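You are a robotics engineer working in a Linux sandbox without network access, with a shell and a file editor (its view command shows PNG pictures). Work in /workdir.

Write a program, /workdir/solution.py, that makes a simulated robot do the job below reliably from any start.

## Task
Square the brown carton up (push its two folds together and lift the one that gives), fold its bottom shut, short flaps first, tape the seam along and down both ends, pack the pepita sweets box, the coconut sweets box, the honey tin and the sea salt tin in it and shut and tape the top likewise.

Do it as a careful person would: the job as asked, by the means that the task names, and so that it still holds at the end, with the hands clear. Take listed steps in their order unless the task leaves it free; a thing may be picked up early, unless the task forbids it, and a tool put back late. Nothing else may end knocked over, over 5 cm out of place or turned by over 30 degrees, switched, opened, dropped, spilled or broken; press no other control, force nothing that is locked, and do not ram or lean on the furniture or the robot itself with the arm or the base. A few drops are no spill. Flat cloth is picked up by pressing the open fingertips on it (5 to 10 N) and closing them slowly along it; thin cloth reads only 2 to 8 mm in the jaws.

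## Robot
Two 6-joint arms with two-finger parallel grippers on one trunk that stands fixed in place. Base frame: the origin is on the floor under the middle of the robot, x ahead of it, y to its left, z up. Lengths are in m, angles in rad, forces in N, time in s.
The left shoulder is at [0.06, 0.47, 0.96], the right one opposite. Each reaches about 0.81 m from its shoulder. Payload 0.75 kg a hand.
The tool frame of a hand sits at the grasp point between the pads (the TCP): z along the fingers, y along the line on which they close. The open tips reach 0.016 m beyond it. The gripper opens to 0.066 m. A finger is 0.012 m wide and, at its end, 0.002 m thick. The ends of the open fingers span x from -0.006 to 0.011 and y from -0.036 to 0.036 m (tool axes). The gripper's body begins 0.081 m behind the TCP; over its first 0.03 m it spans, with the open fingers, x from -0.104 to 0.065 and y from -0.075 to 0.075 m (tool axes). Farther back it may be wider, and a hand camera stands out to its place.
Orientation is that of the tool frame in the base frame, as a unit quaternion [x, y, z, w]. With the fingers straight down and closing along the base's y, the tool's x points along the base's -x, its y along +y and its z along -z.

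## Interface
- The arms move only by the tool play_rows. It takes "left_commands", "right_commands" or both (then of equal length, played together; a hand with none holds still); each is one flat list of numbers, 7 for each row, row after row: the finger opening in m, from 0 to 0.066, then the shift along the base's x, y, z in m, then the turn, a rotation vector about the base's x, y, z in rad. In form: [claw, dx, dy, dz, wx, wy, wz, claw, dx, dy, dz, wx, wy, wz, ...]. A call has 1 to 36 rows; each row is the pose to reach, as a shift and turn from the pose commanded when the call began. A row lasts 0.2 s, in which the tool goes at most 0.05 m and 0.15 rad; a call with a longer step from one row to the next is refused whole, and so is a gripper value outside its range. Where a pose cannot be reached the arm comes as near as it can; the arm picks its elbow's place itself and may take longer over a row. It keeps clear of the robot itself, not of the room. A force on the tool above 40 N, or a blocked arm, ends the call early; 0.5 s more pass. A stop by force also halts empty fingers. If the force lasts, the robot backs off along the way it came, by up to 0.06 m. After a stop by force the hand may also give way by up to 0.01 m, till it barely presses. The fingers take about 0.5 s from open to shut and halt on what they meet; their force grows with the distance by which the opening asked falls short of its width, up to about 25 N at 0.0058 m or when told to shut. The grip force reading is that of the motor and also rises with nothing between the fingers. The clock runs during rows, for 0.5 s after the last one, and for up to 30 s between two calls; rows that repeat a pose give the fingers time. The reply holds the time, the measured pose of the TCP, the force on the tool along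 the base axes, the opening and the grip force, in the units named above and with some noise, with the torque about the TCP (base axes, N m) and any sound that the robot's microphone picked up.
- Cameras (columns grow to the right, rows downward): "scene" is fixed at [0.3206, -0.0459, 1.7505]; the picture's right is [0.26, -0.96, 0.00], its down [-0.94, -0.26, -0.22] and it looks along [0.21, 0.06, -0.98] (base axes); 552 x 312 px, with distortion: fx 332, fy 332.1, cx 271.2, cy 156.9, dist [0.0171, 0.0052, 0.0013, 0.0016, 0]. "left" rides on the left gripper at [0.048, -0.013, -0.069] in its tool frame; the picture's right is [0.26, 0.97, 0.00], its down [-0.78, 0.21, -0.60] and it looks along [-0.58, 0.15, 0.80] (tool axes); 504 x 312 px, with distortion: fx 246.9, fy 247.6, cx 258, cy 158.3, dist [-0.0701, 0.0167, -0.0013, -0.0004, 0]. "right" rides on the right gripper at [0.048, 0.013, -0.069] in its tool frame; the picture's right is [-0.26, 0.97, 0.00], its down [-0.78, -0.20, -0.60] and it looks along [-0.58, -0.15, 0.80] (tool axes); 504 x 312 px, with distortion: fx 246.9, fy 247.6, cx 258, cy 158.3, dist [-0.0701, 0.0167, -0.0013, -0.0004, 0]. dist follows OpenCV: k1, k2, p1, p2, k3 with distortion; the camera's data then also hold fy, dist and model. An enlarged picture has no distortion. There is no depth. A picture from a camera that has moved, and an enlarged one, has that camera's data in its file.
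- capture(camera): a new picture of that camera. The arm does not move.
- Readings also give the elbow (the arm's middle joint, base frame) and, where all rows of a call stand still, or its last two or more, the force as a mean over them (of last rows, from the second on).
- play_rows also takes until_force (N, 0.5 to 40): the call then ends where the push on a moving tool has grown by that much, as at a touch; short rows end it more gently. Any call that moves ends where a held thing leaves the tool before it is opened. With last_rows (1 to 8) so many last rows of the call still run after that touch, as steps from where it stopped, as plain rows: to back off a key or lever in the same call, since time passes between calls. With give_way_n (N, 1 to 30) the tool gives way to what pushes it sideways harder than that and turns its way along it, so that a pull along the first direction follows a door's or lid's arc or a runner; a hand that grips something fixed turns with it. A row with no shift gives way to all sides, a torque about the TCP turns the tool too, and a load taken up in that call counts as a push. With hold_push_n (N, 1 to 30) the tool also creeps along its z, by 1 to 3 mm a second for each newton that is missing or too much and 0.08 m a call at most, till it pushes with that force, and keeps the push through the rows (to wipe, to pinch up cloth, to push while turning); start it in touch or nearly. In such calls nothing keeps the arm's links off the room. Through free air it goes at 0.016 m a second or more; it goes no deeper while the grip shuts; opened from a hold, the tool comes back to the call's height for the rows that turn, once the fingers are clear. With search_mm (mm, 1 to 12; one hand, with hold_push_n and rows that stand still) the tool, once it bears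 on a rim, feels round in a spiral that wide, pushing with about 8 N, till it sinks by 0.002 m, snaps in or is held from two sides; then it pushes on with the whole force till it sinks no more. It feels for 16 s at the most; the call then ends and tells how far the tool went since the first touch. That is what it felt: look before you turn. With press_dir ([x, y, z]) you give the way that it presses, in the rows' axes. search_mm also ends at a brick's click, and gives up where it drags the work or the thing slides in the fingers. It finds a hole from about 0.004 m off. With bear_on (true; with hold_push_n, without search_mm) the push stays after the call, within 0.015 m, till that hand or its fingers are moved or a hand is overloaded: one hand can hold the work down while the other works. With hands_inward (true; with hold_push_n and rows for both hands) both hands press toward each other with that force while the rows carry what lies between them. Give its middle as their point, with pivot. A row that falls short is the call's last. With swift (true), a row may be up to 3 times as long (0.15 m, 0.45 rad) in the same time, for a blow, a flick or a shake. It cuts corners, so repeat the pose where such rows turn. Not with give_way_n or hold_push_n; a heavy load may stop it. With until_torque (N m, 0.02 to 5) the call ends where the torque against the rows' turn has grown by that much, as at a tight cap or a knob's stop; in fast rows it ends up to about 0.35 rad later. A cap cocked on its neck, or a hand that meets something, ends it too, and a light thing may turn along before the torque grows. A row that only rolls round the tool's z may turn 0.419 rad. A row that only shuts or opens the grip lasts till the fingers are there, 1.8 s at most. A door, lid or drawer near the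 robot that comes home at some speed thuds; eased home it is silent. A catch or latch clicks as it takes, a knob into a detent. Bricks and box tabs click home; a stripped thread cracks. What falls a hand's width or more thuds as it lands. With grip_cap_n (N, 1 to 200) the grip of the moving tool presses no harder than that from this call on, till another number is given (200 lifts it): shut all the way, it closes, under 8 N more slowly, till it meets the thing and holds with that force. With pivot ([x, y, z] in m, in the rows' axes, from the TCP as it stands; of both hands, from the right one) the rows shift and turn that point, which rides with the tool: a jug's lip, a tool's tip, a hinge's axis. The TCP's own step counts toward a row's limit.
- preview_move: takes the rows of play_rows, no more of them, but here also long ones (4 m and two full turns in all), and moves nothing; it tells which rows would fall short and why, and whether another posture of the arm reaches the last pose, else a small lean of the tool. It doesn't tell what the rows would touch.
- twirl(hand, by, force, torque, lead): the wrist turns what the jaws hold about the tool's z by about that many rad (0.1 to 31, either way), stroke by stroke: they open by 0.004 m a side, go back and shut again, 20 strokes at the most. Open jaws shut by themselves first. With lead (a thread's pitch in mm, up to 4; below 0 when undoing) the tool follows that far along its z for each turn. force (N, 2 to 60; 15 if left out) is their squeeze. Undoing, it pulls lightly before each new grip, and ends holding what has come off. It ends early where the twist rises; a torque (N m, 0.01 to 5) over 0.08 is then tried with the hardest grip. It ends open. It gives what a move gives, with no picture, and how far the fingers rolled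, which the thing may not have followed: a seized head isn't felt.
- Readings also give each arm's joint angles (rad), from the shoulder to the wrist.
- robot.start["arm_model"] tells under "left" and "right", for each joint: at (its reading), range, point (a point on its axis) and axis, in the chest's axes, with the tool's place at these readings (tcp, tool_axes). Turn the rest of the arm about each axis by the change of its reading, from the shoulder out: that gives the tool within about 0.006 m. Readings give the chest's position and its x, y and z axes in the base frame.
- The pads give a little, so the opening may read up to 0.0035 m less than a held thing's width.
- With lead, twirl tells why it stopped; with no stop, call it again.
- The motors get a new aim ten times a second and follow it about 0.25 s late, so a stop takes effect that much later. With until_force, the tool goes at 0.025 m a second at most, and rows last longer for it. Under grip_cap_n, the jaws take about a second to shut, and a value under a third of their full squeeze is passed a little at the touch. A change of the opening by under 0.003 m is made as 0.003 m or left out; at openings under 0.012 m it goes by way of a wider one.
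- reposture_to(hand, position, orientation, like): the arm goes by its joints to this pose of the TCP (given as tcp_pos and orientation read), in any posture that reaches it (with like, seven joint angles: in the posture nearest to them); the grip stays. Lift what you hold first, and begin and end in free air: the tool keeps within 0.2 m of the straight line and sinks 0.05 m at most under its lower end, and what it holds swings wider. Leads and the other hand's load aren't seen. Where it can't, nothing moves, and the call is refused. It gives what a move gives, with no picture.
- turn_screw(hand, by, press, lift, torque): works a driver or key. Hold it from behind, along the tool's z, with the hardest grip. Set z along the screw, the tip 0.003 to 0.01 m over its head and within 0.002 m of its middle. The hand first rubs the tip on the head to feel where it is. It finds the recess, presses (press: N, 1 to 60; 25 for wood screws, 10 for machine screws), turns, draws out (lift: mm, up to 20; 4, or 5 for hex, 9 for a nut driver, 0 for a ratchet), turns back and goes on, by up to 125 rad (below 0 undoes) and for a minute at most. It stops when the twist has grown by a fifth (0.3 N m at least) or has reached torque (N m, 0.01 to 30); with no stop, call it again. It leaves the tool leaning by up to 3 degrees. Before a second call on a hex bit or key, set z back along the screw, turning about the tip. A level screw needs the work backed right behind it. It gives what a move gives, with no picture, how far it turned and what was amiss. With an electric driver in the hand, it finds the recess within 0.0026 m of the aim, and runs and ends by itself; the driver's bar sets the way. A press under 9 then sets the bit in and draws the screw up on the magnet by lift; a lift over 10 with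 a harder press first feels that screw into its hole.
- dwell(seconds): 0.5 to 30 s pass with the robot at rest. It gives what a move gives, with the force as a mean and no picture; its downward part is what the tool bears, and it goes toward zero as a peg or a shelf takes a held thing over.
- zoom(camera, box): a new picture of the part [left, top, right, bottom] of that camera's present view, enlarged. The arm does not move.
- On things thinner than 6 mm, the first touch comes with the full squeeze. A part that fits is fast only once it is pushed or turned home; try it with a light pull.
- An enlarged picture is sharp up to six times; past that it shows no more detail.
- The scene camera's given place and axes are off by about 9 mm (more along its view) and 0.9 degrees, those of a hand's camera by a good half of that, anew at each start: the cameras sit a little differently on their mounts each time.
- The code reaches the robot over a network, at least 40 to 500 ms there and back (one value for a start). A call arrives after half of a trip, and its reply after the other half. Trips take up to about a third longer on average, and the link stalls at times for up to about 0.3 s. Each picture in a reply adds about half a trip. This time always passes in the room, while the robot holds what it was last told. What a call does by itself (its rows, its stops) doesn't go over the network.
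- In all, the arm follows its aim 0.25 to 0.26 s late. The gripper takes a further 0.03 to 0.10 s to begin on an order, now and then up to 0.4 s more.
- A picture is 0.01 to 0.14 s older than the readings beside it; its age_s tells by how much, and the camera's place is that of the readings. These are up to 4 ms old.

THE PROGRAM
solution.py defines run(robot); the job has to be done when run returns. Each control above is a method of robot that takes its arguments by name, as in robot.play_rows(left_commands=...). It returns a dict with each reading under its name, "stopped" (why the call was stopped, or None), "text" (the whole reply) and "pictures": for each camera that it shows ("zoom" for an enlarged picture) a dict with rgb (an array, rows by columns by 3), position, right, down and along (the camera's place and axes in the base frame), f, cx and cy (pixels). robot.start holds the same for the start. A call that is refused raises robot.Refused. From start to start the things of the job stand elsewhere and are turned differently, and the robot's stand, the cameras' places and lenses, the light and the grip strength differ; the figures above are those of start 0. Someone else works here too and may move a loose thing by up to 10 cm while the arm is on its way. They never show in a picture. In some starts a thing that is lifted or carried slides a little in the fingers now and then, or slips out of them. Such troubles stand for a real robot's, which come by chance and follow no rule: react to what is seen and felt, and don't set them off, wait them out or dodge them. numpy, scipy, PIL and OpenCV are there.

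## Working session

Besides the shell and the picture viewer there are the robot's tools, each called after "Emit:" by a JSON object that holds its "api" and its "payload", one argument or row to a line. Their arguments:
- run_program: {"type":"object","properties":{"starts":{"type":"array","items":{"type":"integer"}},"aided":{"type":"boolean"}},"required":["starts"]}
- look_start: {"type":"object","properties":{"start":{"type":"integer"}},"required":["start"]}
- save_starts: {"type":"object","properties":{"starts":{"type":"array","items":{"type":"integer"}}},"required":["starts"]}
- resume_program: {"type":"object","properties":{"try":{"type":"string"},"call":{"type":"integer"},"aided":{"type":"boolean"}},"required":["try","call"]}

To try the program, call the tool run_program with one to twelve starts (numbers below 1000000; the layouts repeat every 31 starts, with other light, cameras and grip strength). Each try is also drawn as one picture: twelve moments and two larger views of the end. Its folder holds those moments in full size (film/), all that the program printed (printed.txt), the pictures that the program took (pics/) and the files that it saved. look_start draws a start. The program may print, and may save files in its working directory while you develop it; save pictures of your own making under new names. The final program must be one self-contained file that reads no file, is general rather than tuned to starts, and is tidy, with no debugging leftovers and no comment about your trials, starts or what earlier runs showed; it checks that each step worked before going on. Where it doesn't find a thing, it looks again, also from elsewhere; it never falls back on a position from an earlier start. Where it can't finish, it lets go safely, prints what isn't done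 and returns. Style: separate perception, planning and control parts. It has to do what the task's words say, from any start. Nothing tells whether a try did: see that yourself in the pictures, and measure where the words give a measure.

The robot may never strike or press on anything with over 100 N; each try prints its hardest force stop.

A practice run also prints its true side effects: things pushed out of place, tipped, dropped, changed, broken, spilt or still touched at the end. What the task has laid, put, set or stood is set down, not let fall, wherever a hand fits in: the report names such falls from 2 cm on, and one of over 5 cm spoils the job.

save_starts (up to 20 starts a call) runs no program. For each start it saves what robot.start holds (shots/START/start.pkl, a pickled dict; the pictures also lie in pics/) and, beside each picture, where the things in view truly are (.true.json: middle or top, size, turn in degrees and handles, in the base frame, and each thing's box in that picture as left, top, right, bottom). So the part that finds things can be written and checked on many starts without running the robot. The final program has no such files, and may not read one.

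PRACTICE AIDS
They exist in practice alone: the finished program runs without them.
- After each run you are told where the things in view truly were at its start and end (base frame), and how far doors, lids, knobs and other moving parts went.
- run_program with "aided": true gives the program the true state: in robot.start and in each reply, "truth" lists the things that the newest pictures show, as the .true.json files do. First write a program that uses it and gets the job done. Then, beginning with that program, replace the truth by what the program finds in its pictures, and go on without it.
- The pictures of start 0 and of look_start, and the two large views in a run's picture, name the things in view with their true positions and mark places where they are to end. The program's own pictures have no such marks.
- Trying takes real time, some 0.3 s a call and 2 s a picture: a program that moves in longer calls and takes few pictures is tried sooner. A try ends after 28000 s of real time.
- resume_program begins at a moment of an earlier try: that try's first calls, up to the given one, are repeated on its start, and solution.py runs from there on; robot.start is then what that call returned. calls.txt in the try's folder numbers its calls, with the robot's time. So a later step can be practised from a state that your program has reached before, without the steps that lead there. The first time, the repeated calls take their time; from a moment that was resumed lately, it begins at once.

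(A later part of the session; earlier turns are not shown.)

View /tmp/v.png

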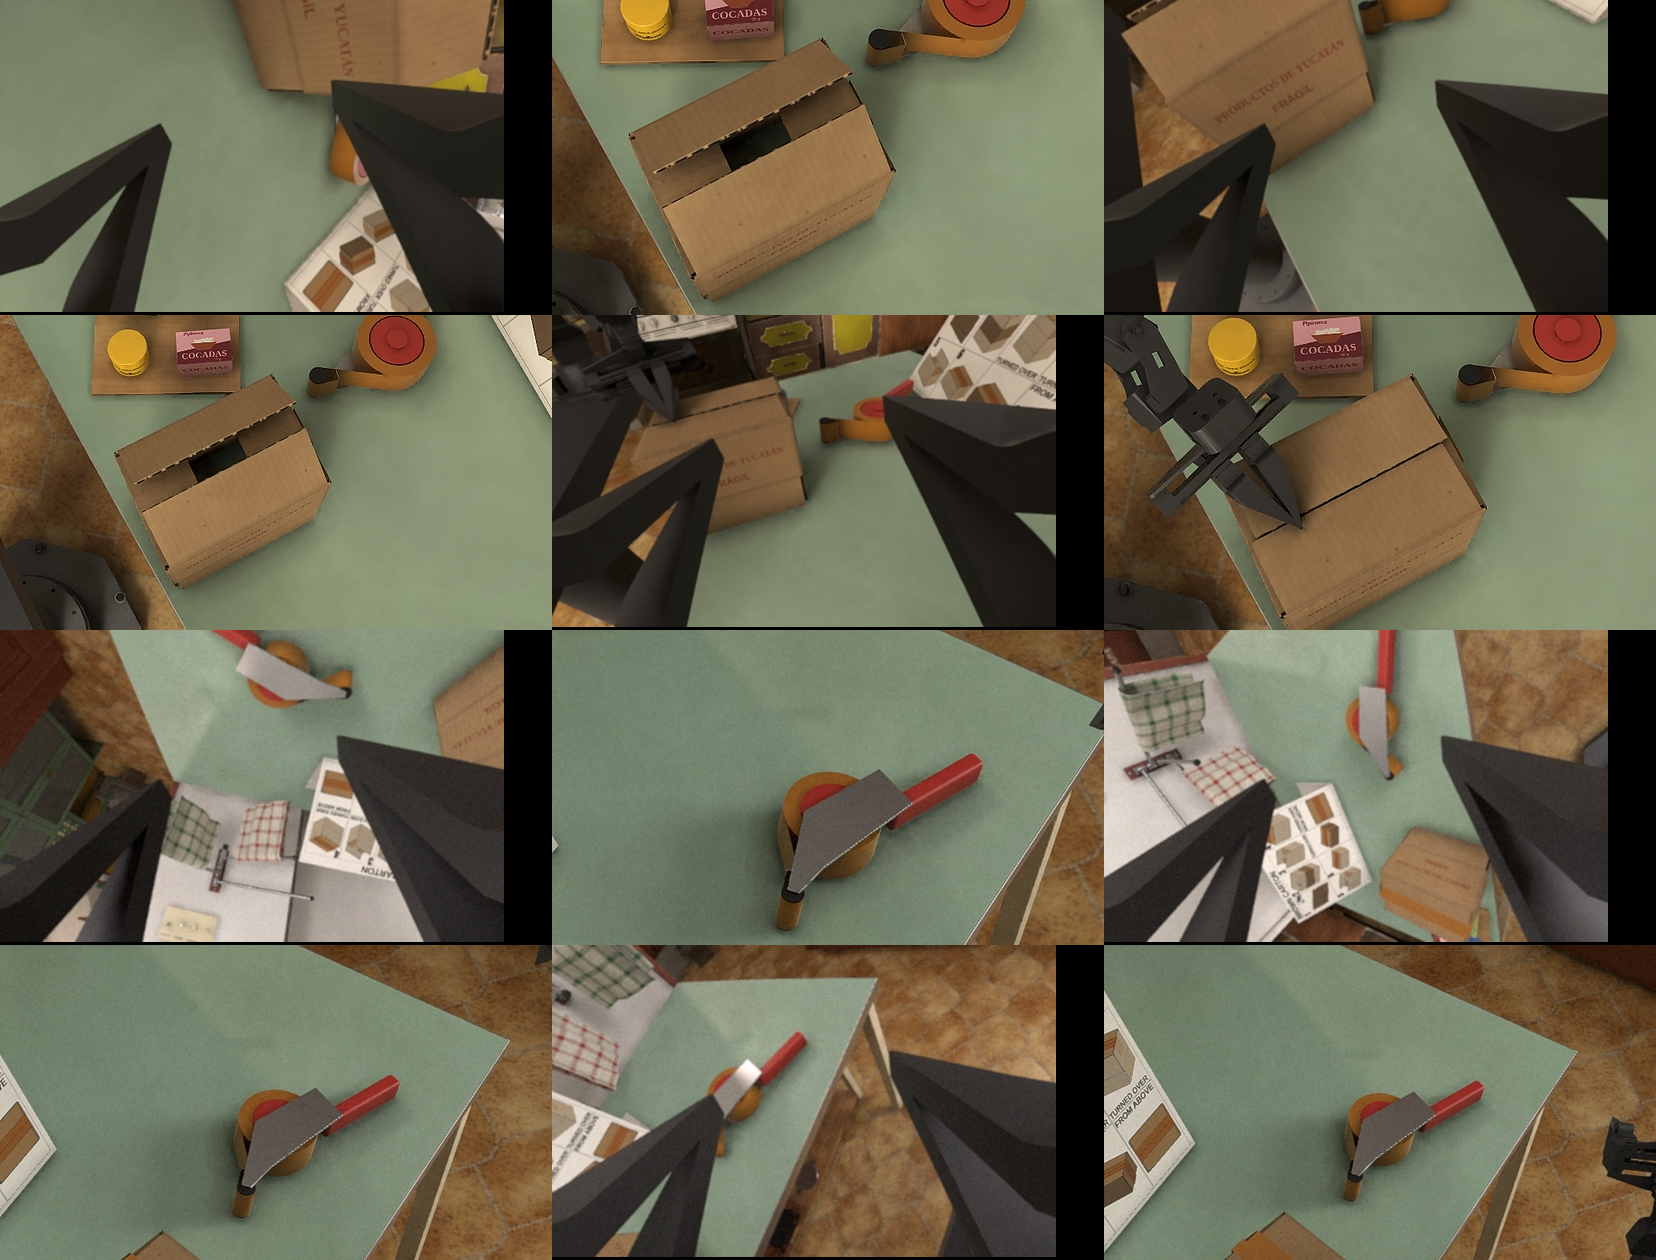

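```bash
cd /workdir; wc -l part/*.py; ls backup | tail -5; ls runs | tail -8
```

```text
   193 part/0_geometry.py
   223 part/1_perception.py
   356 part/2_shapes.py
   168 part/3_planning.py
   319 part/4_strokes.py
   222 part/4z_plans.py
   289 part/5_control.py
   184 part/6_lookout.py
   495 part/7_job.py
  2449 total
part_079
part_082
part_083b
083_start10
083_start11
083_start13
083_start15
084_start10
084_start16
084_start17
084_start9
```

```bash
cd /workdir; cat part/7_job.py
```

```text
# ======================================================================================================
# The job
# ======================================================================================================

TRIES = 5


class Job:
    def __init__(self, robot):
        self.rig = Rig(robot)
        self.planner = Planner(self.rig.arms)
        self.lookout = Lookout(self.rig, self.planner)
        self.left, self.right = self.rig.arms.values()
        self.plans = Plans(self.planner, NOMINAL_TABLE_Z, 0.0)
        self.carton = self.gun_home = None
        self.setbacks = 0

    def attempt(self, step, *arguments):
        """Do a step. After a setback the hands withdraw, and the step begins again from what is seen then."""
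        for self.setbacks in range(TRIES):
            try:
                step(*arguments)
                return True
            except Setback as setback:
                print(f'Setback: {setback}')
                self.withdraw()
        return False

    def withdraw(self):
        for side, arm in self.rig.arms.items():
            with contextlib.suppress(Setback):
                if arm.width > arm.opening + 0.0005:
                    self.rig.grip(side, min(arm.width + 0.02, OPEN))
                arm.hold_nothing()
                self.rig.move(side, self.plans.retreat(side, arm.goal, arm.opening), 0.06)
            with contextlib.suppress(Setback):
                self.lookout.go(side, RESTING)

    def approach(self, side, path, opening, touching=('carton',)):
        """Bring a hand to the start of a path, in a posture from which it can follow all of it."""
        ease, q = self.planner.rated(side, path, opening, touching)
        if ease < -0.3:
            raise Setback(f'the {side} hand has no room or reach')
        self.rig.arms[side].opening = opening
        self.lookout.go(side, q)

    def grasp(self, side, name, path, opening, width, force=200, clear=0.06):
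        """Close a hand on a thing of about this width at the start of the path along which it is to go."""
        self.approach(side, joined(backed(path[0], clear), path), opening, [name, 'carton'])
        self.rig.move(side, backed(path[0], 0.8 * clear))
        self.rig.settle(side)
        self.lookout.confirm(name, [side])
        self.rig.move(side, path[0], 0.06)
        self.rig.settle(side)
        if name in GOODS:
            self.lookout.confirm(name, [side])
        self.rig.grip(side, 0, force)
        if abs(self.rig.arms[side].width + 0.002 - width) > 0.005:
            raise Setback(f'the {side} hand has missed the {name}')

    def let_go(self, side, opening, clear=0.06):
        self.rig.grip(side, opening)
        self.rig.move(side, backed(self.rig.arms[side].goal, clear))

    def drag(self, side, name, path, opening):
        """Press the fingertips on a thing and draw it along. Gives the shift."""
        self.approach(side, hovering(path), opening, [name])
        self.lookout.confirm(name, [side])
        self.rig.move(side, path[0], 0.06)
        self.rig.move(side, path[0], push=-6 * Z)
        self.rig.move(side, path, 0.06, -6 * Z)
        self.rig.move(side, raised(path[-1], 0.05))
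        return path[-1] @ inverse(path[0])

    def squeeze(self, paths, force, speed=0.05):
        """Lead both hands along their paths while they push toward each other. Gives their distance."""
        toward = unit(place_of(joined(paths['right'])[-1] - joined(paths['left'])[-1]))
        self.rig.follow(paths, speed, {'left': force * toward, 'right': -force * toward})
        return length(place_of(self.left.pose - self.right.pose))

    def look_around(self):
        self.lookout.survey()
        self.plans = Plans(self.planner, self.lookout.table_z, self.lookout.table_front)
        self.gun_home = self.lookout.poses['tape gun']

    def find_carton(self, *how, **options):
        self.lookout.note('carton', self.carton.shape, self.carton.pose)
        self.carton = self.lookout.find_carton(self.carton, *how, **options)

    def find_gun(self):
        return self.lookout.find('tape gun', TAPE_GUN, ['right'], range(0, 360, 10), 0.17, 0.4)

    def slide_gun(self, gun, spot):
        path = slid(gun, spot) @ ON_HANDLE
        self.grasp('right', 'tape gun', path, 0.05, 0.024)
        self.rig.move('right', path)
        self.let_go('right', 0.05)
        self.lookout.note('tape gun', TAPE_GUN, spot)

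    def make_room(self):
        gun = self.find_gun()
        self.slide_gun(gun, self.plans.gun_aside(gun))

    def feel_table(self, poses):
        """How much higher than expected each hand, with its closed tips, finds the table under its pose."""
        level = self.lookout.table_z + 0.0012
        down = {side: raised(pose, level - 0.002 - pose[2, 3]) for side, pose in poses.items()}
        self.rig.follow(down, 0.05)
        self.rig.follow(down, pushes=dict.fromkeys(poses, -5 * Z))
        return {side: self.rig.arms[side].pose[2, 3] - level for side in poses}

    def square_up(self):
        flat = self.lookout.find('carton', FLAT_CARTON, SIDES, range(-45, 46, 6), 0.2)
        drag = self.plans.dragging_flat(flat)
        if drag is not None:
            self.lookout.note('carton', FLAT_CARTON, self.drag('right', 'carton', drag, OPEN) @ flat)
            flat = self.lookout.find('carton', FLAT_CARTON, SIDES, range(-45, 46, 6), 0.2)
        bed, holds = self.plans.squaring(flat, self.plans.work_pose(ON_FLAPS))
        for side in SIDES:
            self.approach(side, squaring(side, holds[side], flat, bed), 0)
        self.lookout.confirm('carton', [])
        mark('folds')
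        lifts = self.feel_table({side: flat @ in_fold(side, holds[side][0], gap=0.014) for side in SIDES})
        lifts['right'] += (0, -0.0015, 0.0015)[self.setbacks % 3]

        def folds(wall, gap=0.0):
            return {side: raised(flat @ in_fold(side, holds[side][0], wall, gap=gap), lifts[side]) for side in SIDES}

        for gap in (0.009, 0.005):
            self.rig.follow(folds(2, gap), 0.03)
            self.rig.settle(*SIDES, tolerance=0.0007)
        misses = dict.fromkeys(SIDES, 0.0)
        for _ in range(3):
            self.rig.follow({side: raised(path, -misses[side]) for side, path in folds(2, (0.005, -0.001)).items()}, 0.02)
            errors = {side: self.rig.arms[side].pose[2, 3] - pose[2, 3] for side, pose in folds(2).items()}
            print('seat', [round(float(e * 1e3), 1) for e in errors.values()], end=' ')
            if max(map(abs, errors.values())) < 0.0008:
                break
            misses = {side: misses[side] + 0.8 * errors[side] for side in SIDES}
        span = self.squeeze({side: raised(path, -misses[side]) for side, path in folds([2, 2, 2, 2.5]).items()}, 12)
        self.squeeze(folds(15), 12, 0.025)
        gain = span - self.squeeze(folds(30), 8)
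        state('30 %.4f %.4f' % (span, gain))
        if not 0.004 < gain < 0.022:
            self.squeeze(folds([15, 3]), 8)
            self.squeeze(folds(2, 0.01), 0)
            raise Setback('the fold has not given')
        self.squeeze(folds([40, 50]), 4)
        self.squeeze(folds([60, 70, LIFTED]), 4)
        paths = {side: overbending(side, holds[side], flat, bed) for side in SIDES}
        for i, force in enumerate((4, 4, 4, 2, 1, 0, 0)):
            self.squeeze({side: raised(paths[side][i], lifts[side]) for side in SIDES}, force, 0.07)
            if i == 2:
                self.rig.wait(12)
        self.rig.follow({side: backed(arm.goal, 0.04) for side, arm in self.rig.arms.items()})
        self.carton = Carton(bed @ LYING)

    def stand_up(self):
        standing = Carton(self.plans.work_pose(ON_FLAPS))
        self.find_carton(others=[standing] * bool(self.setbacks))
        if not self.carton.stands:
            lying, path = self.carton, self.plans.stand_up(self.carton, standing.pose)
            self.grasp('right', 'carton', path, 0.04, CARD, clear=0.045)
            self.rig.move('right', path, 0.08)
            state('up')
            self.let_go('right', 0.03, 0.045)
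            self.carton = standing
            self.find_carton(others=[lying])
        if not self.carton.stands:
            raise Setback('the carton has fallen back')

    def begin(self, name):
        """Bring the hand that does a stroke over its start. Gives the rest of its path."""
        side, opening = STROKES[name][:2]
        path = self.carton.pose @ self.plans.stroke(name, self.carton.pose)
        self.approach(side, path, opening)
        self.rig.settle(side)
        return path[1:]

    def bear_down(self, side, path, pushes):
        """Lead a hand that pushes on a flap through its poses, harder where it lags behind."""
        for pose, push in zip(path, pushes):
            for effort in (1, 1.35):
                self.rig.move(side, pose, 0.05, effort * (push if np.ndim(push) else -push * Z))
                lag = self.rig.arms[side].pose[2, 3] - pose[2, 3]
                if lag < 0.007:
                    break
            if lag > 0.016:
                raise Setback('a flap has jammed')

    def fold_long(self, flap, path):
        borne = np.array(RIGHT_FOLD)[:, :1] > self.carton.upper[flap] - 15 * (self.carton.upper[flap] < 15)
        self.bear_down(SIDES[flap == RIGHT], path, borne * LONG_PUSHES @ (self.carton.pose @ HINGES[flap])[:3, :3].T)
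        self.note_flaps({flap: 90})

    def note_flaps(self, angles):
        self.carton = self.carton._replace(upper=tuple(angles.get(*item) for item in enumerate(self.carton.upper)))
        self.lookout.note('carton', self.carton.shape, self.carton.pose)

    def fold_short(self, flap, name):
        side, path = STROKES[name].side, self.begin(name)
        self.lookout.confirm('carton', [])
        self.bear_down(side, path, SHORT_PUSHES)
        self.rig.move(side, easing_off(path))
        self.note_flaps({flap: 48})
        self.find_carton(SIDES, 0.05)
        compare('creased'); mark('creased')
        if self.carton.upper[flap] < 30:
            raise Setback(f'could not {name}')

    def nip_near_flap(self, deeper):
        """Bend the near flap so far into the carton that it springs back no farther than to shut."""
        path = raised(self.begin('nip the near flap'), -deeper)
        self.lookout.confirm('carton', ['right'])
        self.rig.move('right', path[:3], 0.06)
        self.bear_down('right', path[3:5], (4, 4))
        self.rig.settle('right', tolerance=0.002)
        self.rig.move('right', path[4], push=-2 * Z)
        self.rig.grip('right', 0.017)
        self.rig.wait(6)
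        state('nipped %.4f' % self.right.width)
        self.rig.grip('right', ASTRIDE)
        self.rig.move('right', raised(path[4], 0.1))
        self.note_flaps({NEAR: 90})
        self.find_carton(SIDES, 0.05)
        compare('nipped'); mark('nipped')

    def fold_short_flaps(self, height):
        for flap, name in ((FAR, 'fold the far flap'), (NEAR, 'fold the near flap')):
            if self.carton.upper[flap] < 30:
                self.keep_in_reach(height)
                self.fold_short(flap, name)
        for deeper in (0, 0.004, 0.008, 0.012):
            if self.carton.upper[NEAR] < 85:
                self.keep_in_reach(height)
                self.nip_near_flap(deeper)
        if self.carton.upper[NEAR] < 84:
            raise Setback('the near flap does not stay down')
        self.keep_in_reach(height, late=True)

    def hold_far_flap(self):
        """The right hand brings the far flap down while the left backs the carton. Gives where it came from."""
        back, far = self.begin('back the carton'), self.begin('hold the far flap')
        start = self.right.goal
        self.lookout.confirm('carton', ['right'])
        self.rig.move('left', back, 0.05)
        self.bear_down('right', far, (0, 0, 1, 3, 4.5))
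        self.rig.settle('right', tolerance=0.002)
        self.rig.move('left', backed(back[-1], 0.03))
        self.note_flaps({FAR: 95})
        return start

    def fold_long_flaps(self):
        """Fold the left flap onto the far one while that is held down, then the right flap, which then holds both."""
        way_out = self.hold_far_flap() if self.carton.upper[RIGHT] < 25 else None
        left = self.begin('fold the left flap')
        if self.carton.upper[LEFT] < 33:
            self.fold_long(LEFT, left)
            self.rig.move('left', left[len(LEFT_FOLD):-5], 0.07)
        self.bear_down('left', left[-5:], (0, 0, 2, 4, 7))
        self.note_flaps({FAR: 90, LEFT: 90})
        state('locked')
        if way_out is not None:
            self.rig.move('right', joined(backed(self.right.goal, 0.04), raised(way_out, 0.01)))
        self.fold_long(RIGHT, self.begin('fold the right flap'))
        self.rig.follow({'left': raised(left[-1], 0.025), 'right': self.right.goal}, 0.04, {'right': -13 * Z})

    def hold_flaps(self):
        """The left hand takes over holding the long flaps shut. Gives its later way aside, in the carton's frame."""
        path = self.begin('hold the flaps')
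        way_aside = inverse(self.carton.pose) @ path[1:]
        self.bear_down('left', path[:1], [4])
        self.rig.follow({'left': self.left.goal, 'right': self.right.goal}, pushes={'left': -14 * Z})
        self.rig.move('right', self.plans.retreat('right', self.right.goal, 0) if self.right.opening else
                      raised(self.right.goal, 0.06))
        state('held')
        self.find_carton(['right'], 0.03)
        if min(self.carton.upper[LEFT::2]) < 68:
            raise Setback('a long flap has sprung open')
        return way_aside

    def tape_seam(self, way_aside):
        taper = Taper(self.lookout, self.carton.pose, (0, 0.005, -0.005)[self.setbacks % 3])
        try:
            self.use_gun(taper, self.carton.pose @ way_aside)
        except Slip:
            print('The tape gun has slipped from the hand.')
            self.lookout.lose('tape gun', place_of(self.right.pose))
            self.withdraw()
            with contextlib.suppress(Unseen):
                self.find_gun()
        if not (taper.parted and taper.unbroken):
            raise Setback('the strip of tape is not whole')
        self.find_carton()
        if not self.lookout.sees_tape(self.carton):
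            raise Setback('the tape has gaps')

    def use_gun(self, taper, way_aside):
        """Take up the tape gun, lay a strip and put the gun down, the last also after a setback."""
        pose, gun = self.carton.pose, self.find_gun()
        spot = self.plans.hoisting_spot(gun, pose)
        sliding, rising = slid(gun, spot) @ ON_HANDLE, hoisting(spot) @ ON_HANDLE
        there, back = carrying_gun(spot, pose)
        self.grasp('right', 'tape gun', joined(sliding, rising, there, pose @ taping(), back), 0.05, 0.024)
        self.lookout.forget('tape gun')
        self.rig.move('right', sliding)
        self.bear_gun(0.4, rising[:-1])
        self.bear_gun(1, joined(rising[-1], there))
        mark('hoisted')
        slide = 0.0
        try:
            slide = self.lookout.gun_slide()
            if slide > 0.035:
                raise Setback('the tape gun has slid in the fingers')
            slide = 0.0
            self.lay_tape(taper, way_aside)
        except Slip:
            raise
        except Setback as setback:
            print(f'Setback: {setback}')
            self.bear_gun(1, raised(self.right.goal, max(back[0, 2, 3] - self.right.goal[2, 3], 0.01)))
        self.rig.move('left', raised(self.left.goal, 0.06))
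        self.put_gun_down(*(path @ inverse(ON_HANDLE) @ shift(-slide) @ ON_HANDLE for path in (back, rising, sliding)))
        self.lookout.note('tape gun', TAPE_GUN, gun)

    def put_gun_down(self, back, rising, sliding):
        self.bear_gun(1, joined(back, rising[-1]))
        self.bear_gun(0.4, rising[-2:0:-1])
        self.bear_gun(0, rising[0])
        self.rig.move('right', sliding[::-1])
        self.let_go('right', 0.05)

    def lay_tape(self, taper, way_aside):
        legs = self.plans.tape_legs(self.carton.pose)
        print('flat', legs['down'][0][2], end=' ')
        taper.line_up(legs['beside'])
        taper.line_up(legs['to the far wall'], swivel=1.3)
        taper.roll(legs['up'], -X, 5.4)
        taper.line_up(legs['to the top'])
        taper.roll(legs['over'], -Z, 8.3)
        self.rig.move('left', self.left.goal)
        self.rig.move('left', way_aside, 0.06)
        taper.roll(legs['along'], -Z, 8.3)
        taper.line_up(legs['to the near wall'])
        taper.roll(legs['down'], X, 5.4)
        taper.cut(legs['cut'])
        taper.fly(legs['off'], joined_on=False)

    def put_gun_back(self):
        for _ in range(3):
            gun = self.find_gun()
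            if length(place_of(gun - self.gun_home)) < 0.015 and abs(yaw_of(gun @ inverse(self.gun_home))) < 8:
                return
            self.slide_gun(gun, self.gun_home)
        raise Setback('the tape gun is not in its place')

    def bear_gun(self, share, path):
        """Move the right hand while it bears this share of the tape gun's weight."""
        self.right.load, self.right.carried = [(6, share * GUN_MASS, GUN_BALANCE)], CARRIED_GUN if share else ()
        self.right.contact = place_of(inverse(ON_HANDLE) @ ROLLER) * bool(share)
        self.rig.move('right', path, 0.08)

    def turn_over(self):
        if self.setbacks:
            self.find_carton()
        if self.carton.lower == SHUT:
            return
        end, paths = self.plans.turning(self.carton.pose)
        for side, opening in zip(SIDES, (0, OPEN)):
            self.approach(side, joined(*paths[side]), opening)
        self.rig.follow({side: paths[side][0][1] for side in SIDES})
        self.rig.settle(*SIDES)
        self.lookout.confirm('carton', [])
        self.rig.follow({side: paths[side][0][2] for side in SIDES}, 0.04)
        span = self.squeeze({side: paths[side][0][[2, 2]] for side in SIDES}, 7)
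        state('squeezed %.4f' % span)
        if self.squeeze({side: paths[side][1][:8] for side in SIDES}, 7, 0.07) < span - 0.015:
            raise Setback('the carton has slipped from between the hands')
        state('turned %.4f' % length(place_of(self.left.pose - self.right.pose)))
        self.carton = Carton(end, lower=SHUT)
        self.squeeze({side: paths[side][1][8] for side in SIDES}, 7, 0.04)
        self.rig.follow({side: paths[side][1][9] for side in SIDES}, 0.05)
        self.rig.follow({side: paths[side][1][10] for side in SIDES})
        self.find_carton()

    def move_carton(self, end):
        path = self.plans.shifting(self.carton, end)
        self.grasp('right', 'carton', path, 0.04, CARD)
        self.rig.move('right', path, 0.07)
        self.rig.settle('right')
        self.let_go('right', 0.03)
        self.carton = self.carton._replace(pose=end)
        self.find_carton()
        compare('moved'); mark('moved')

    def move_for_packing(self):
        if self.setbacks:
            self.find_carton()
        self.move_carton(self.plans.packing_pose())

    def keep_in_reach(self, height, late=False):
        """Bring the carton to the best place for the work, unless it stands nearly as well."""
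        ease = self.plans.work_ease(self.carton.pose, late)
        if ease < 0.3:
            best = self.plans.work_pose(height, late)
            if ease < 0.3 * self.plans.work_ease(best, late):
                self.move_carton(best)

    def seal(self, height):
        if 'tape gun' not in self.lookout.shapes:
            self.find_gun()
        if self.setbacks or height == ON_BOTTOM:
            held = self.carton
            self.note_flaps({flap: min(held.upper[flap], SPRUNG) for flap in (LEFT, RIGHT)})
            self.find_carton(others=[held] * (held.upper != self.carton.upper))
        if max(self.carton.upper[LEFT::2]) < 25:
            self.fold_short_flaps(height)
        self.fold_long_flaps()
        mark('shut')
        self.tape_seam(self.hold_flaps())

    @contextlib.contextmanager
    def carrying(self, side, name, path):
        """Take one of the goods at the path's start. After a setback it is set down there again."""
        self.grasp(side, name, path, OPEN, np.ptp(GOODS[name].corners[:, 1]), 9 if name.endswith('box') else 16)
        arm = self.rig.arms[side]
        try:
            yield
        except Setback:
            if arm.width > 0.02:
                self.rig.move(side, joined(raised(arm.goal, path[1, 2, 3] - arm.goal[2, 3]), path[1::-1]), 0.06)
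            raise

    def hand_over(self, name, pose):
        self.lookout.go('right', RESTING)
        if not self.plans.grips(name, pose):
            self.lookout.note_good(name, self.drag('left', name, self.plans.dragging_box(name, pose), 0.035) @ pose)
            pose = self.lookout.find_good(name, ['left'])
        path = self.plans.handing_over(name, pose, self.carton.pose)
        with self.carrying('left', name, path):
            self.rig.move('left', path[:-1], 0.08)
            self.rig.move('left', path[-1], 0.05, -2 * Z)
        self.let_go('left', OPEN)
        self.lookout.note_good(name, path[-1] @ inverse(path[0]) @ pose)

    def put_in(self, name):
        self.lookout.go('left', RESTING)
        path = self.plans.pack(name, self.lookout.find_good(name, ['right']), self.carton.pose)
        with self.carrying('right', name, path):
            self.rig.move('right', path[:3], 0.08)
            self.rig.settle('right')
            self.lookout.confirm('carton', [])
            mark('over')
            self.bear_down('right', path[3:], (0, 0, 0, 0))
            self.rig.settle('right', tolerance=0.002)
        state('low %.4f' % self.right.width); goods(name)
        self.rig.grip('right', self.right.width + 0.01)
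        self.rig.move('right', joined(raised(path[-1], 0.03), path[4:1:-1]))

    def pack(self, name):
        if self.setbacks:
            self.find_carton()
        with contextlib.suppress(Unseen):      # what is not on the table any more may be in the carton
            pose = self.lookout.find_good(name, ['left'])
            if self.plans.within_reach(name, pose, self.carton.pose) < 0.4:
                self.hand_over(name, pose)
            self.put_in(name)
        self.find_carton(['right'], 0.03)
        self.lookout.find_packed(name)
        goods(name); mark(name)

    def steps(self):
        yield 'find the things', self.look_around
        yield 'make room', self.make_room
        yield 'square the carton up', self.square_up
        yield 'stand it up', self.stand_up
        yield 'shut and tape its bottom', self.seal, ON_FLAPS
        yield 'turn it over', self.turn_over
        yield 'move it to be packed', self.move_for_packing
        for name in SLOTS:
            yield f'pack the {name}', self.pack, name
        yield 'shut and tape its top', self.seal, ON_BOTTOM
        yield 'put the tape gun back', self.put_gun_back

    def run(self, first=0):
        steps = list(self.steps())[first:]
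        while steps and self.attempt(*steps[0][1:]):
            mark(steps[0][0]); compare(steps[0][0][:12])
            del steps[0]
        self.withdraw()
        print('Not done: ' + '; '.join(step[0] for step in steps) if steps else 'The carton is packed and taped shut.')


def run(robot):
    Job(robot).run()
```

```bash
cd /workdir; cat part/5_control.py
```

```text
# ======================================================================================================
# Control
# ======================================================================================================

class Slip(Setback):
    """What a hand held has left it."""


class Arm:
    """One arm's readings and what it was last told. Its orders allow for the joints' give and friction."""

    def __init__(self, side, readings):
        self.side = side
        self.nominal = self.kinematics = Kinematics(side)
        self.read(readings)
        self.opening = min(self.width, OPEN)
        self.hold_nothing()
        self.lose_track()

    def hold_nothing(self):
        self.carried, self.load = [], []
        self.contact = (0, 0, 0)      # the point that pushes, in the hand's frame

    def read(self, readings):
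        self.q = np.delete(vec(*readings[f'{self.side}_joint angles']), 2)
        self.force = vec(*readings[f'{self.side}_wrist_force'])
        self.torque = vec(*readings[f'{self.side}_ft_torque'])
        self.width = readings[f'{self.side}_grip_width']

    def lose_track(self):
        """Take the measured pose for the commanded one, which is not known at the start or after a stop."""
        self.goal_q, self.order = self.q, self.tool_pose(self.q)
        self.push, self.strain, self.trim, self.heading = np.zeros(3), np.zeros(6), np.zeros(6), np.zeros(6)
        self.on_track = False

    @property
    def pose(self):
        return self.kinematics.hand(self.q)

    @property
    def goal(self):
        return self.kinematics.hand(self.goal_q)

    def balls(self):
        return self.kinematics.balls(self.q, self.width, self.carried)

    def tool_pose(self, q):
        return self.nominal.hand(q) @ inverse(FINGERTIPS)

    def postures_along(self, path):
        both = self.kinematics.postures(path)
        q = both[np.abs(both[:, 0] - self.goal_q).sum(1).argmin()]
        if not ((q[1:] > JOINT_LOW) & (q[1:] < JOINT_HIGH) & (np.abs(np.diff(q, axis=0)) < 1)).all():
            raise Setback(f'the {self.side} hand cannot reach')
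        return q[1:]

    def orders(self, postures, pushes):
        """The tool poses to command so that the arm goes through the postures, pushing with these forces."""
        links = self.kinematics.links(postures)
        weight = sum(self.kinematics.torques(links, link, point, -9.81 * mass * Z)
                     for link, mass, point in [*LINK_MASSES, *self.load])
        strains = self.kinematics.torques(links, 6, self.contact, pushes) * JOINT_GIVE
        told = []
        for q, sag, strain in zip(postures, weight * JOINT_GIVE, strains):
            self.heading = np.clip(self.heading + (q + strain - self.goal_q - self.strain) / 0.003, -1, 1)
            self.trim = self.trim * math.exp(-np.abs(q - self.goal_q).max() / 0.3)
            self.goal_q, self.strain = q, strain
            told.append(q + strain - sag + self.heading * JOINT_DRAG + self.trim)
        self.push = pushes[-1]
        return self.tool_pose(np.array(told))


class Rig:
    """Moves the arms and takes the pictures."""

    def __init__(self, robot):
        self.robot = robot
        self.arms = {side: Arm(side, robot.start) for side in SIDES}
        self.calibration = Calibration()
        self.sounds = ''

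    def adopt(self, calibration):
        self.calibration = calibration
        for side, arm in self.arms.items():
            arm.kinematics = calibration.arm(side)

    def call(self, control, sides, **arguments):
        try:
            reply = getattr(self.robot, control)(**arguments)
        except self.robot.Refused as refusal:
            trouble = f'refused: {refusal}'
        else:
            for arm in self.arms.values():
                arm.read(reply)
            self.sounds += str(reply.get('heard', ''))
            trouble = reply['stopped'] or next((key for key in reply if 'out of reach' in key), None)
        if trouble:
            for side in sides:
                self.arms[side].lose_track()
            raise (Slip if 'left the tool' in trouble else Setback)(trouble)

    def play(self, orders, **options):
        """Command these tool poses, in rows no longer than the robot takes."""
        paths = filled_in([np.concatenate([[self.arms[side].order], poses]) for side, poses in orders.items()],
                          0.049, 8.4)
        for first in range(1, len(paths[0]), 36):
            commands = {}
            for side, path in zip(orders, paths):
                arm, poses = self.arms[side], path[first:first + 36]
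                rows = np.c_[np.full(len(poses), arm.opening), place_of(poses - arm.order),
                             turn_of(poses @ inverse(arm.order))]
                commands[f'{side}_commands'], arm.order = rows.ravel().tolist(), poses[-1]
            self.call('play_rows', orders, **commands, **options)

    def follow(self, paths, speed=0.1, pushes=None, openings=None, **options):
        """Lead one hand, or both in step, through poses. A push builds up along the way and stays till the next move."""
        ways = [np.concatenate([[self.arms[side].goal], np.reshape(path, (-1, 4, 4))]) for side, path in paths.items()]
        postures = {side: self.arms[side].postures_along(path)
                    for side, path in zip(paths, filled_in(ways, 0.2 * speed, min(7.0, 2 + 50 * speed)))}
        orders = {}
        for side, q in postures.items():
            arm = self.arms[side]
            arm.opening = (openings or {}).get(side, arm.opening)
            orders[side] = arm.orders(q, np.linspace(arm.push, (pushes or {}).get(side, 0 * Z), len(q) + 1)[1:])
        self.play(orders, **options)

    def move(self, side, path, speed=0.1, push=0 * Z):
        self.follow({side: path}, speed, {side: push})

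    def grip(self, side, opening, force=200):
        """Open or close a hand where it stands. The robot takes what gives way in the jaws for lost, so go on then."""
        goal, push = self.arms[side].goal, self.arms[side].push
        for _ in range(3):
            with contextlib.suppress(Slip):
                self.follow({side: [goal] * 3}, pushes={side: push}, openings={side: opening}, grip_cap_n=force)
                return

    def settle(self, *sides, tolerance=0.0012):
        """Trim the orders till the hands stand at their goals or meet firm resistance."""
        for _ in range(3):
            arms = [arm for arm in map(self.arms.get, sides)
                    if length(place_of(arm.goal - arm.pose)) > tolerance and length(arm.force) < 10]
            for arm in arms:
                arm.trim = arm.trim + 0.8 * np.clip(arm.goal_q - arm.q, -0.03, 0.03)
                arm.heading = np.clip(arm.heading + (arm.goal_q - arm.q) / 0.004, -1, 1)
            if arms:
                self.follow({arm.side: arm.goal for arm in arms}, pushes={arm.side: arm.push for arm in arms})

    def swing(self, side, q):
        """Go to a posture by the joints, which also makes the commanded pose known."""
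        arm = self.arms[side]
        arm.order, arm.on_track = arm.orders(q[None], np.zeros((1, 3)))[0], True
        self.call('reposture_to', [side], hand=side, position=place_of(arm.order).tolist(),
                  orientation=Rotation.from_matrix(arm.order[:3, :3]).as_quat().tolist(),
                  like=np.insert(q, 2, 0).tolist())

    def travel(self, side, route):
        """Go along a route of postures: in rows where the wrist is bent, by the joints where it is straight."""
        arm, way = self.arms[side], []
        for start, end in zip(route, route[1:]):
            hands = arm.kinematics.hand(np.linspace(start, end, 11))
            rows = max(length(np.diff(place_of(hands), axis=0)).max() / 0.0045, np.abs(end - start).max() / 0.25,
                       length(turn_of(hands[1:] @ inverse(hands[:-1]))).max() / 0.0135)
            way.extend(np.linspace(start, end, 2 + int(rows * (1.5 if arm.carried else 1)))[1:])
        bends = np.abs(np.r_[route[0][4], np.array(way)[:, 4]])
        straight = np.minimum(bends[1:], bends[:-1]) < STRAIGHT_WRIST - 0.01
        for by_joints, stretch in itertools.groupby(zip(straight, way), lambda pair: pair[0]):
            q = np.array([posture for _, posture in stretch])
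            if by_joints:
                self.swing(side, q[-1])
            else:
                self.play({side: arm.orders(q, np.zeros((len(q), 3)))})
        if not arm.on_track:
            self.swing(side, route[-1])

    def wait(self, seconds):
        self.call('dwell', [], seconds=seconds)

    def view(self, camera, box=None):
        """A new picture, enlarged from the box if one is given."""
        if box is None:
            picture = self.robot.capture(camera=camera)['pictures'][camera]
        else:
            picture = self.robot.zoom(camera=camera, box=[int(round(edge)) for edge in box])['pictures']['zoom']
        view = View(picture, camera, self.arms[camera].q if camera in SIDES else None)
        view.pose = self.calibration.camera_poses([view])[0]
        view.balls = tuple(map(np.concatenate, zip(*(arm.kinematics.balls(arm.q, arm.width)
                                                     for arm in self.arms.values()))))
        return view


class Taper:
    """Leads the tape gun in the right hand over the carton, which the left hand holds down."""

    def __init__(self, lookout, carton_pose, aside):
        self.lookout, self.rig = lookout, lookout.rig
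        self.frame, self.axes = carton_pose @ shift(y=aside), carton_pose[:3, :3]
        self.left, self.right = self.rig.arms.values()
        self.hold, self.drift = inverse(ROLLER) @ ON_HANDLE, np.zeros(3)
        self.twist = self.tilt = 0.0       # of the wrist, and of the gun in the fingers
        self.unbroken, self.parted = True, False

    def move(self, place, push=0 * Z):
        """Bring the roller to a place. The next move makes up for how far from it the roller has ended."""
        goal = roller_at(*place) @ ROLLER
        self.rig.follow({'left': self.left.goal, 'right': self.frame @ at(self.drift) @ goal @ self.hold @ about_z(self.twist)},
                        0.05, {'left': self.axes @ vec(-0.4 * push[0], 0, -19 if place[1] < 0 else -16), 'right': self.axes @ push})
        hand = inverse(self.frame) @ self.right.pose
        miss = place_of(hand @ inverse(self.hold) - goal)
        if push.any():         # the roller stays on the card as the handle gives in the fingers
            arc = np.cross(hand[:3, 2], place_of(goal - hand))
            self.tilt = -math.degrees((miss @ push) / (arc @ push))
            miss += arc * math.radians(self.tilt)
        self.drift = np.clip(self.drift - 0.7 * miss, -0.012, 0.012) * (push == 0)
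        if length(miss) > 0.03:
            raise Setback('the tape gun has caught on something')

    def fly(self, places, joined_on=True):
        """Lead the roller through the air. Tape that is still joined on must not snap meanwhile."""
        self.twist, self.rig.sounds = 0.0, ''
        for place in places:
            self.move(place)
        self.unbroken &= not (joined_on and 'snap' in self.rig.sounds)
        print('FS' * ('snap' in self.rig.sounds), end='')

    def line_up(self, places, swivel=0.0):
        """Fly through the places, and at the last allow for the gun's give as it is seen and for the swivel to come."""
        self.fly(places)
        for _ in range(3):
            give = self.lookout.gun_give() + vec(swivel, 0, 0, 0, 0)
            print('[sw%.1f %.0f %s]' % (*give[:2], np.round(give[2:] * 1e3).astype(int)), end=' ')
            before, self.hold = self.hold, inverse(given_way(*give) @ ROLLER) @ ON_HANDLE
            change = length(place_of(inverse(self.hold) - inverse(before)))
            # A swivelled gun is left leaning a little, for it swivels on if it is held quite upright.
            holds = about_y(np.linspace(np.clip(give[0], -2, 4), give[0], 5)) @ self.hold
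            self.hold = easiest(holds, lambda hold: 5 * self.lookout.planner.rated(
                'right', self.frame @ roller_at(*places[-1]) @ ROLLER @ hold, 0.023, ['carton'])[0], 'lead the tape gun')
            self.fly(places[-1:])
            if change < 0.015:
                break

    def bearing(self, way):
        """The roller's push along a way, as the wrist's torque tells it, and that push's lever."""
        into_hand = (self.right.pose @ about_z(self.tilt))[:3, :3].T
        torque = (into_hand @ self.right.torque - np.cross(GUN_BALANCE, into_hand @ (-9.81 * GUN_MASS * Z)))[2]
        lever = np.cross(self.right.contact, into_hand @ self.axes @ -way)[2]
        return torque / lever, lever

    def press(self, place, way, force):
        """Roll to a place. The handle gives in the fingers, so the wrist twists on till the roller bears there.

        Gives what was heard.
        """
        self.rig.sounds = ''
        for gain in (4, 7, 10, 10, 10, 0):
            self.move(place, force * way)
            borne, lever = self.bearing(way)
            if borne > force - 0.3:
                break
            self.twist = np.clip(self.twist - np.clip(gain * lever * (force + 0.4 - borne), -4, 4), -16, 16)
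        print('%.1f/%.0f%s' % (borne, self.twist, self.rig.sounds.replace('rip', 'r').replace('snap', 'S').replace(', ', '')), end=' ')
        if borne < 0.5 * force:
            raise Setback('the roller does not bear on the carton')
        return self.rig.sounds

    def roll(self, places, way, force):
        """Lay tape through the places. It rips as it unrolls, so a silent stretch is rolled again, harder."""
        heard = self.press(places[0], way, force)
        for start, end in zip(places, places[1:]):
            heard += self.press(end, way, force)
            for harder in (0.4, 0.8)[:1 + self.unbroken]:
                if 'rip' not in heard:
                    self.line_up(np.array([end, start]) - 0.012 * vec(way[0], way[2], 0))
                    heard += self.press(start, way, force + harder) + self.press(end, way, force + harder)
            # On the far wall a snap does no harm: it comes where the roller leaves the other seam's tape.
            self.unbroken &= 'rip' in heard and ('snap' not in heard or way[0] < 0)
            heard = ''
        print('|', end=' ')

    def cut(self, places):
        """Tilt the blade onto the tape till it is heard to part."""
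        lowest, *tilted = places
        self.press(lowest, X, 5)
        for place in tilted:
            if 'snap' in self.press(place, X, 5):
                break
        self.parted = True
```

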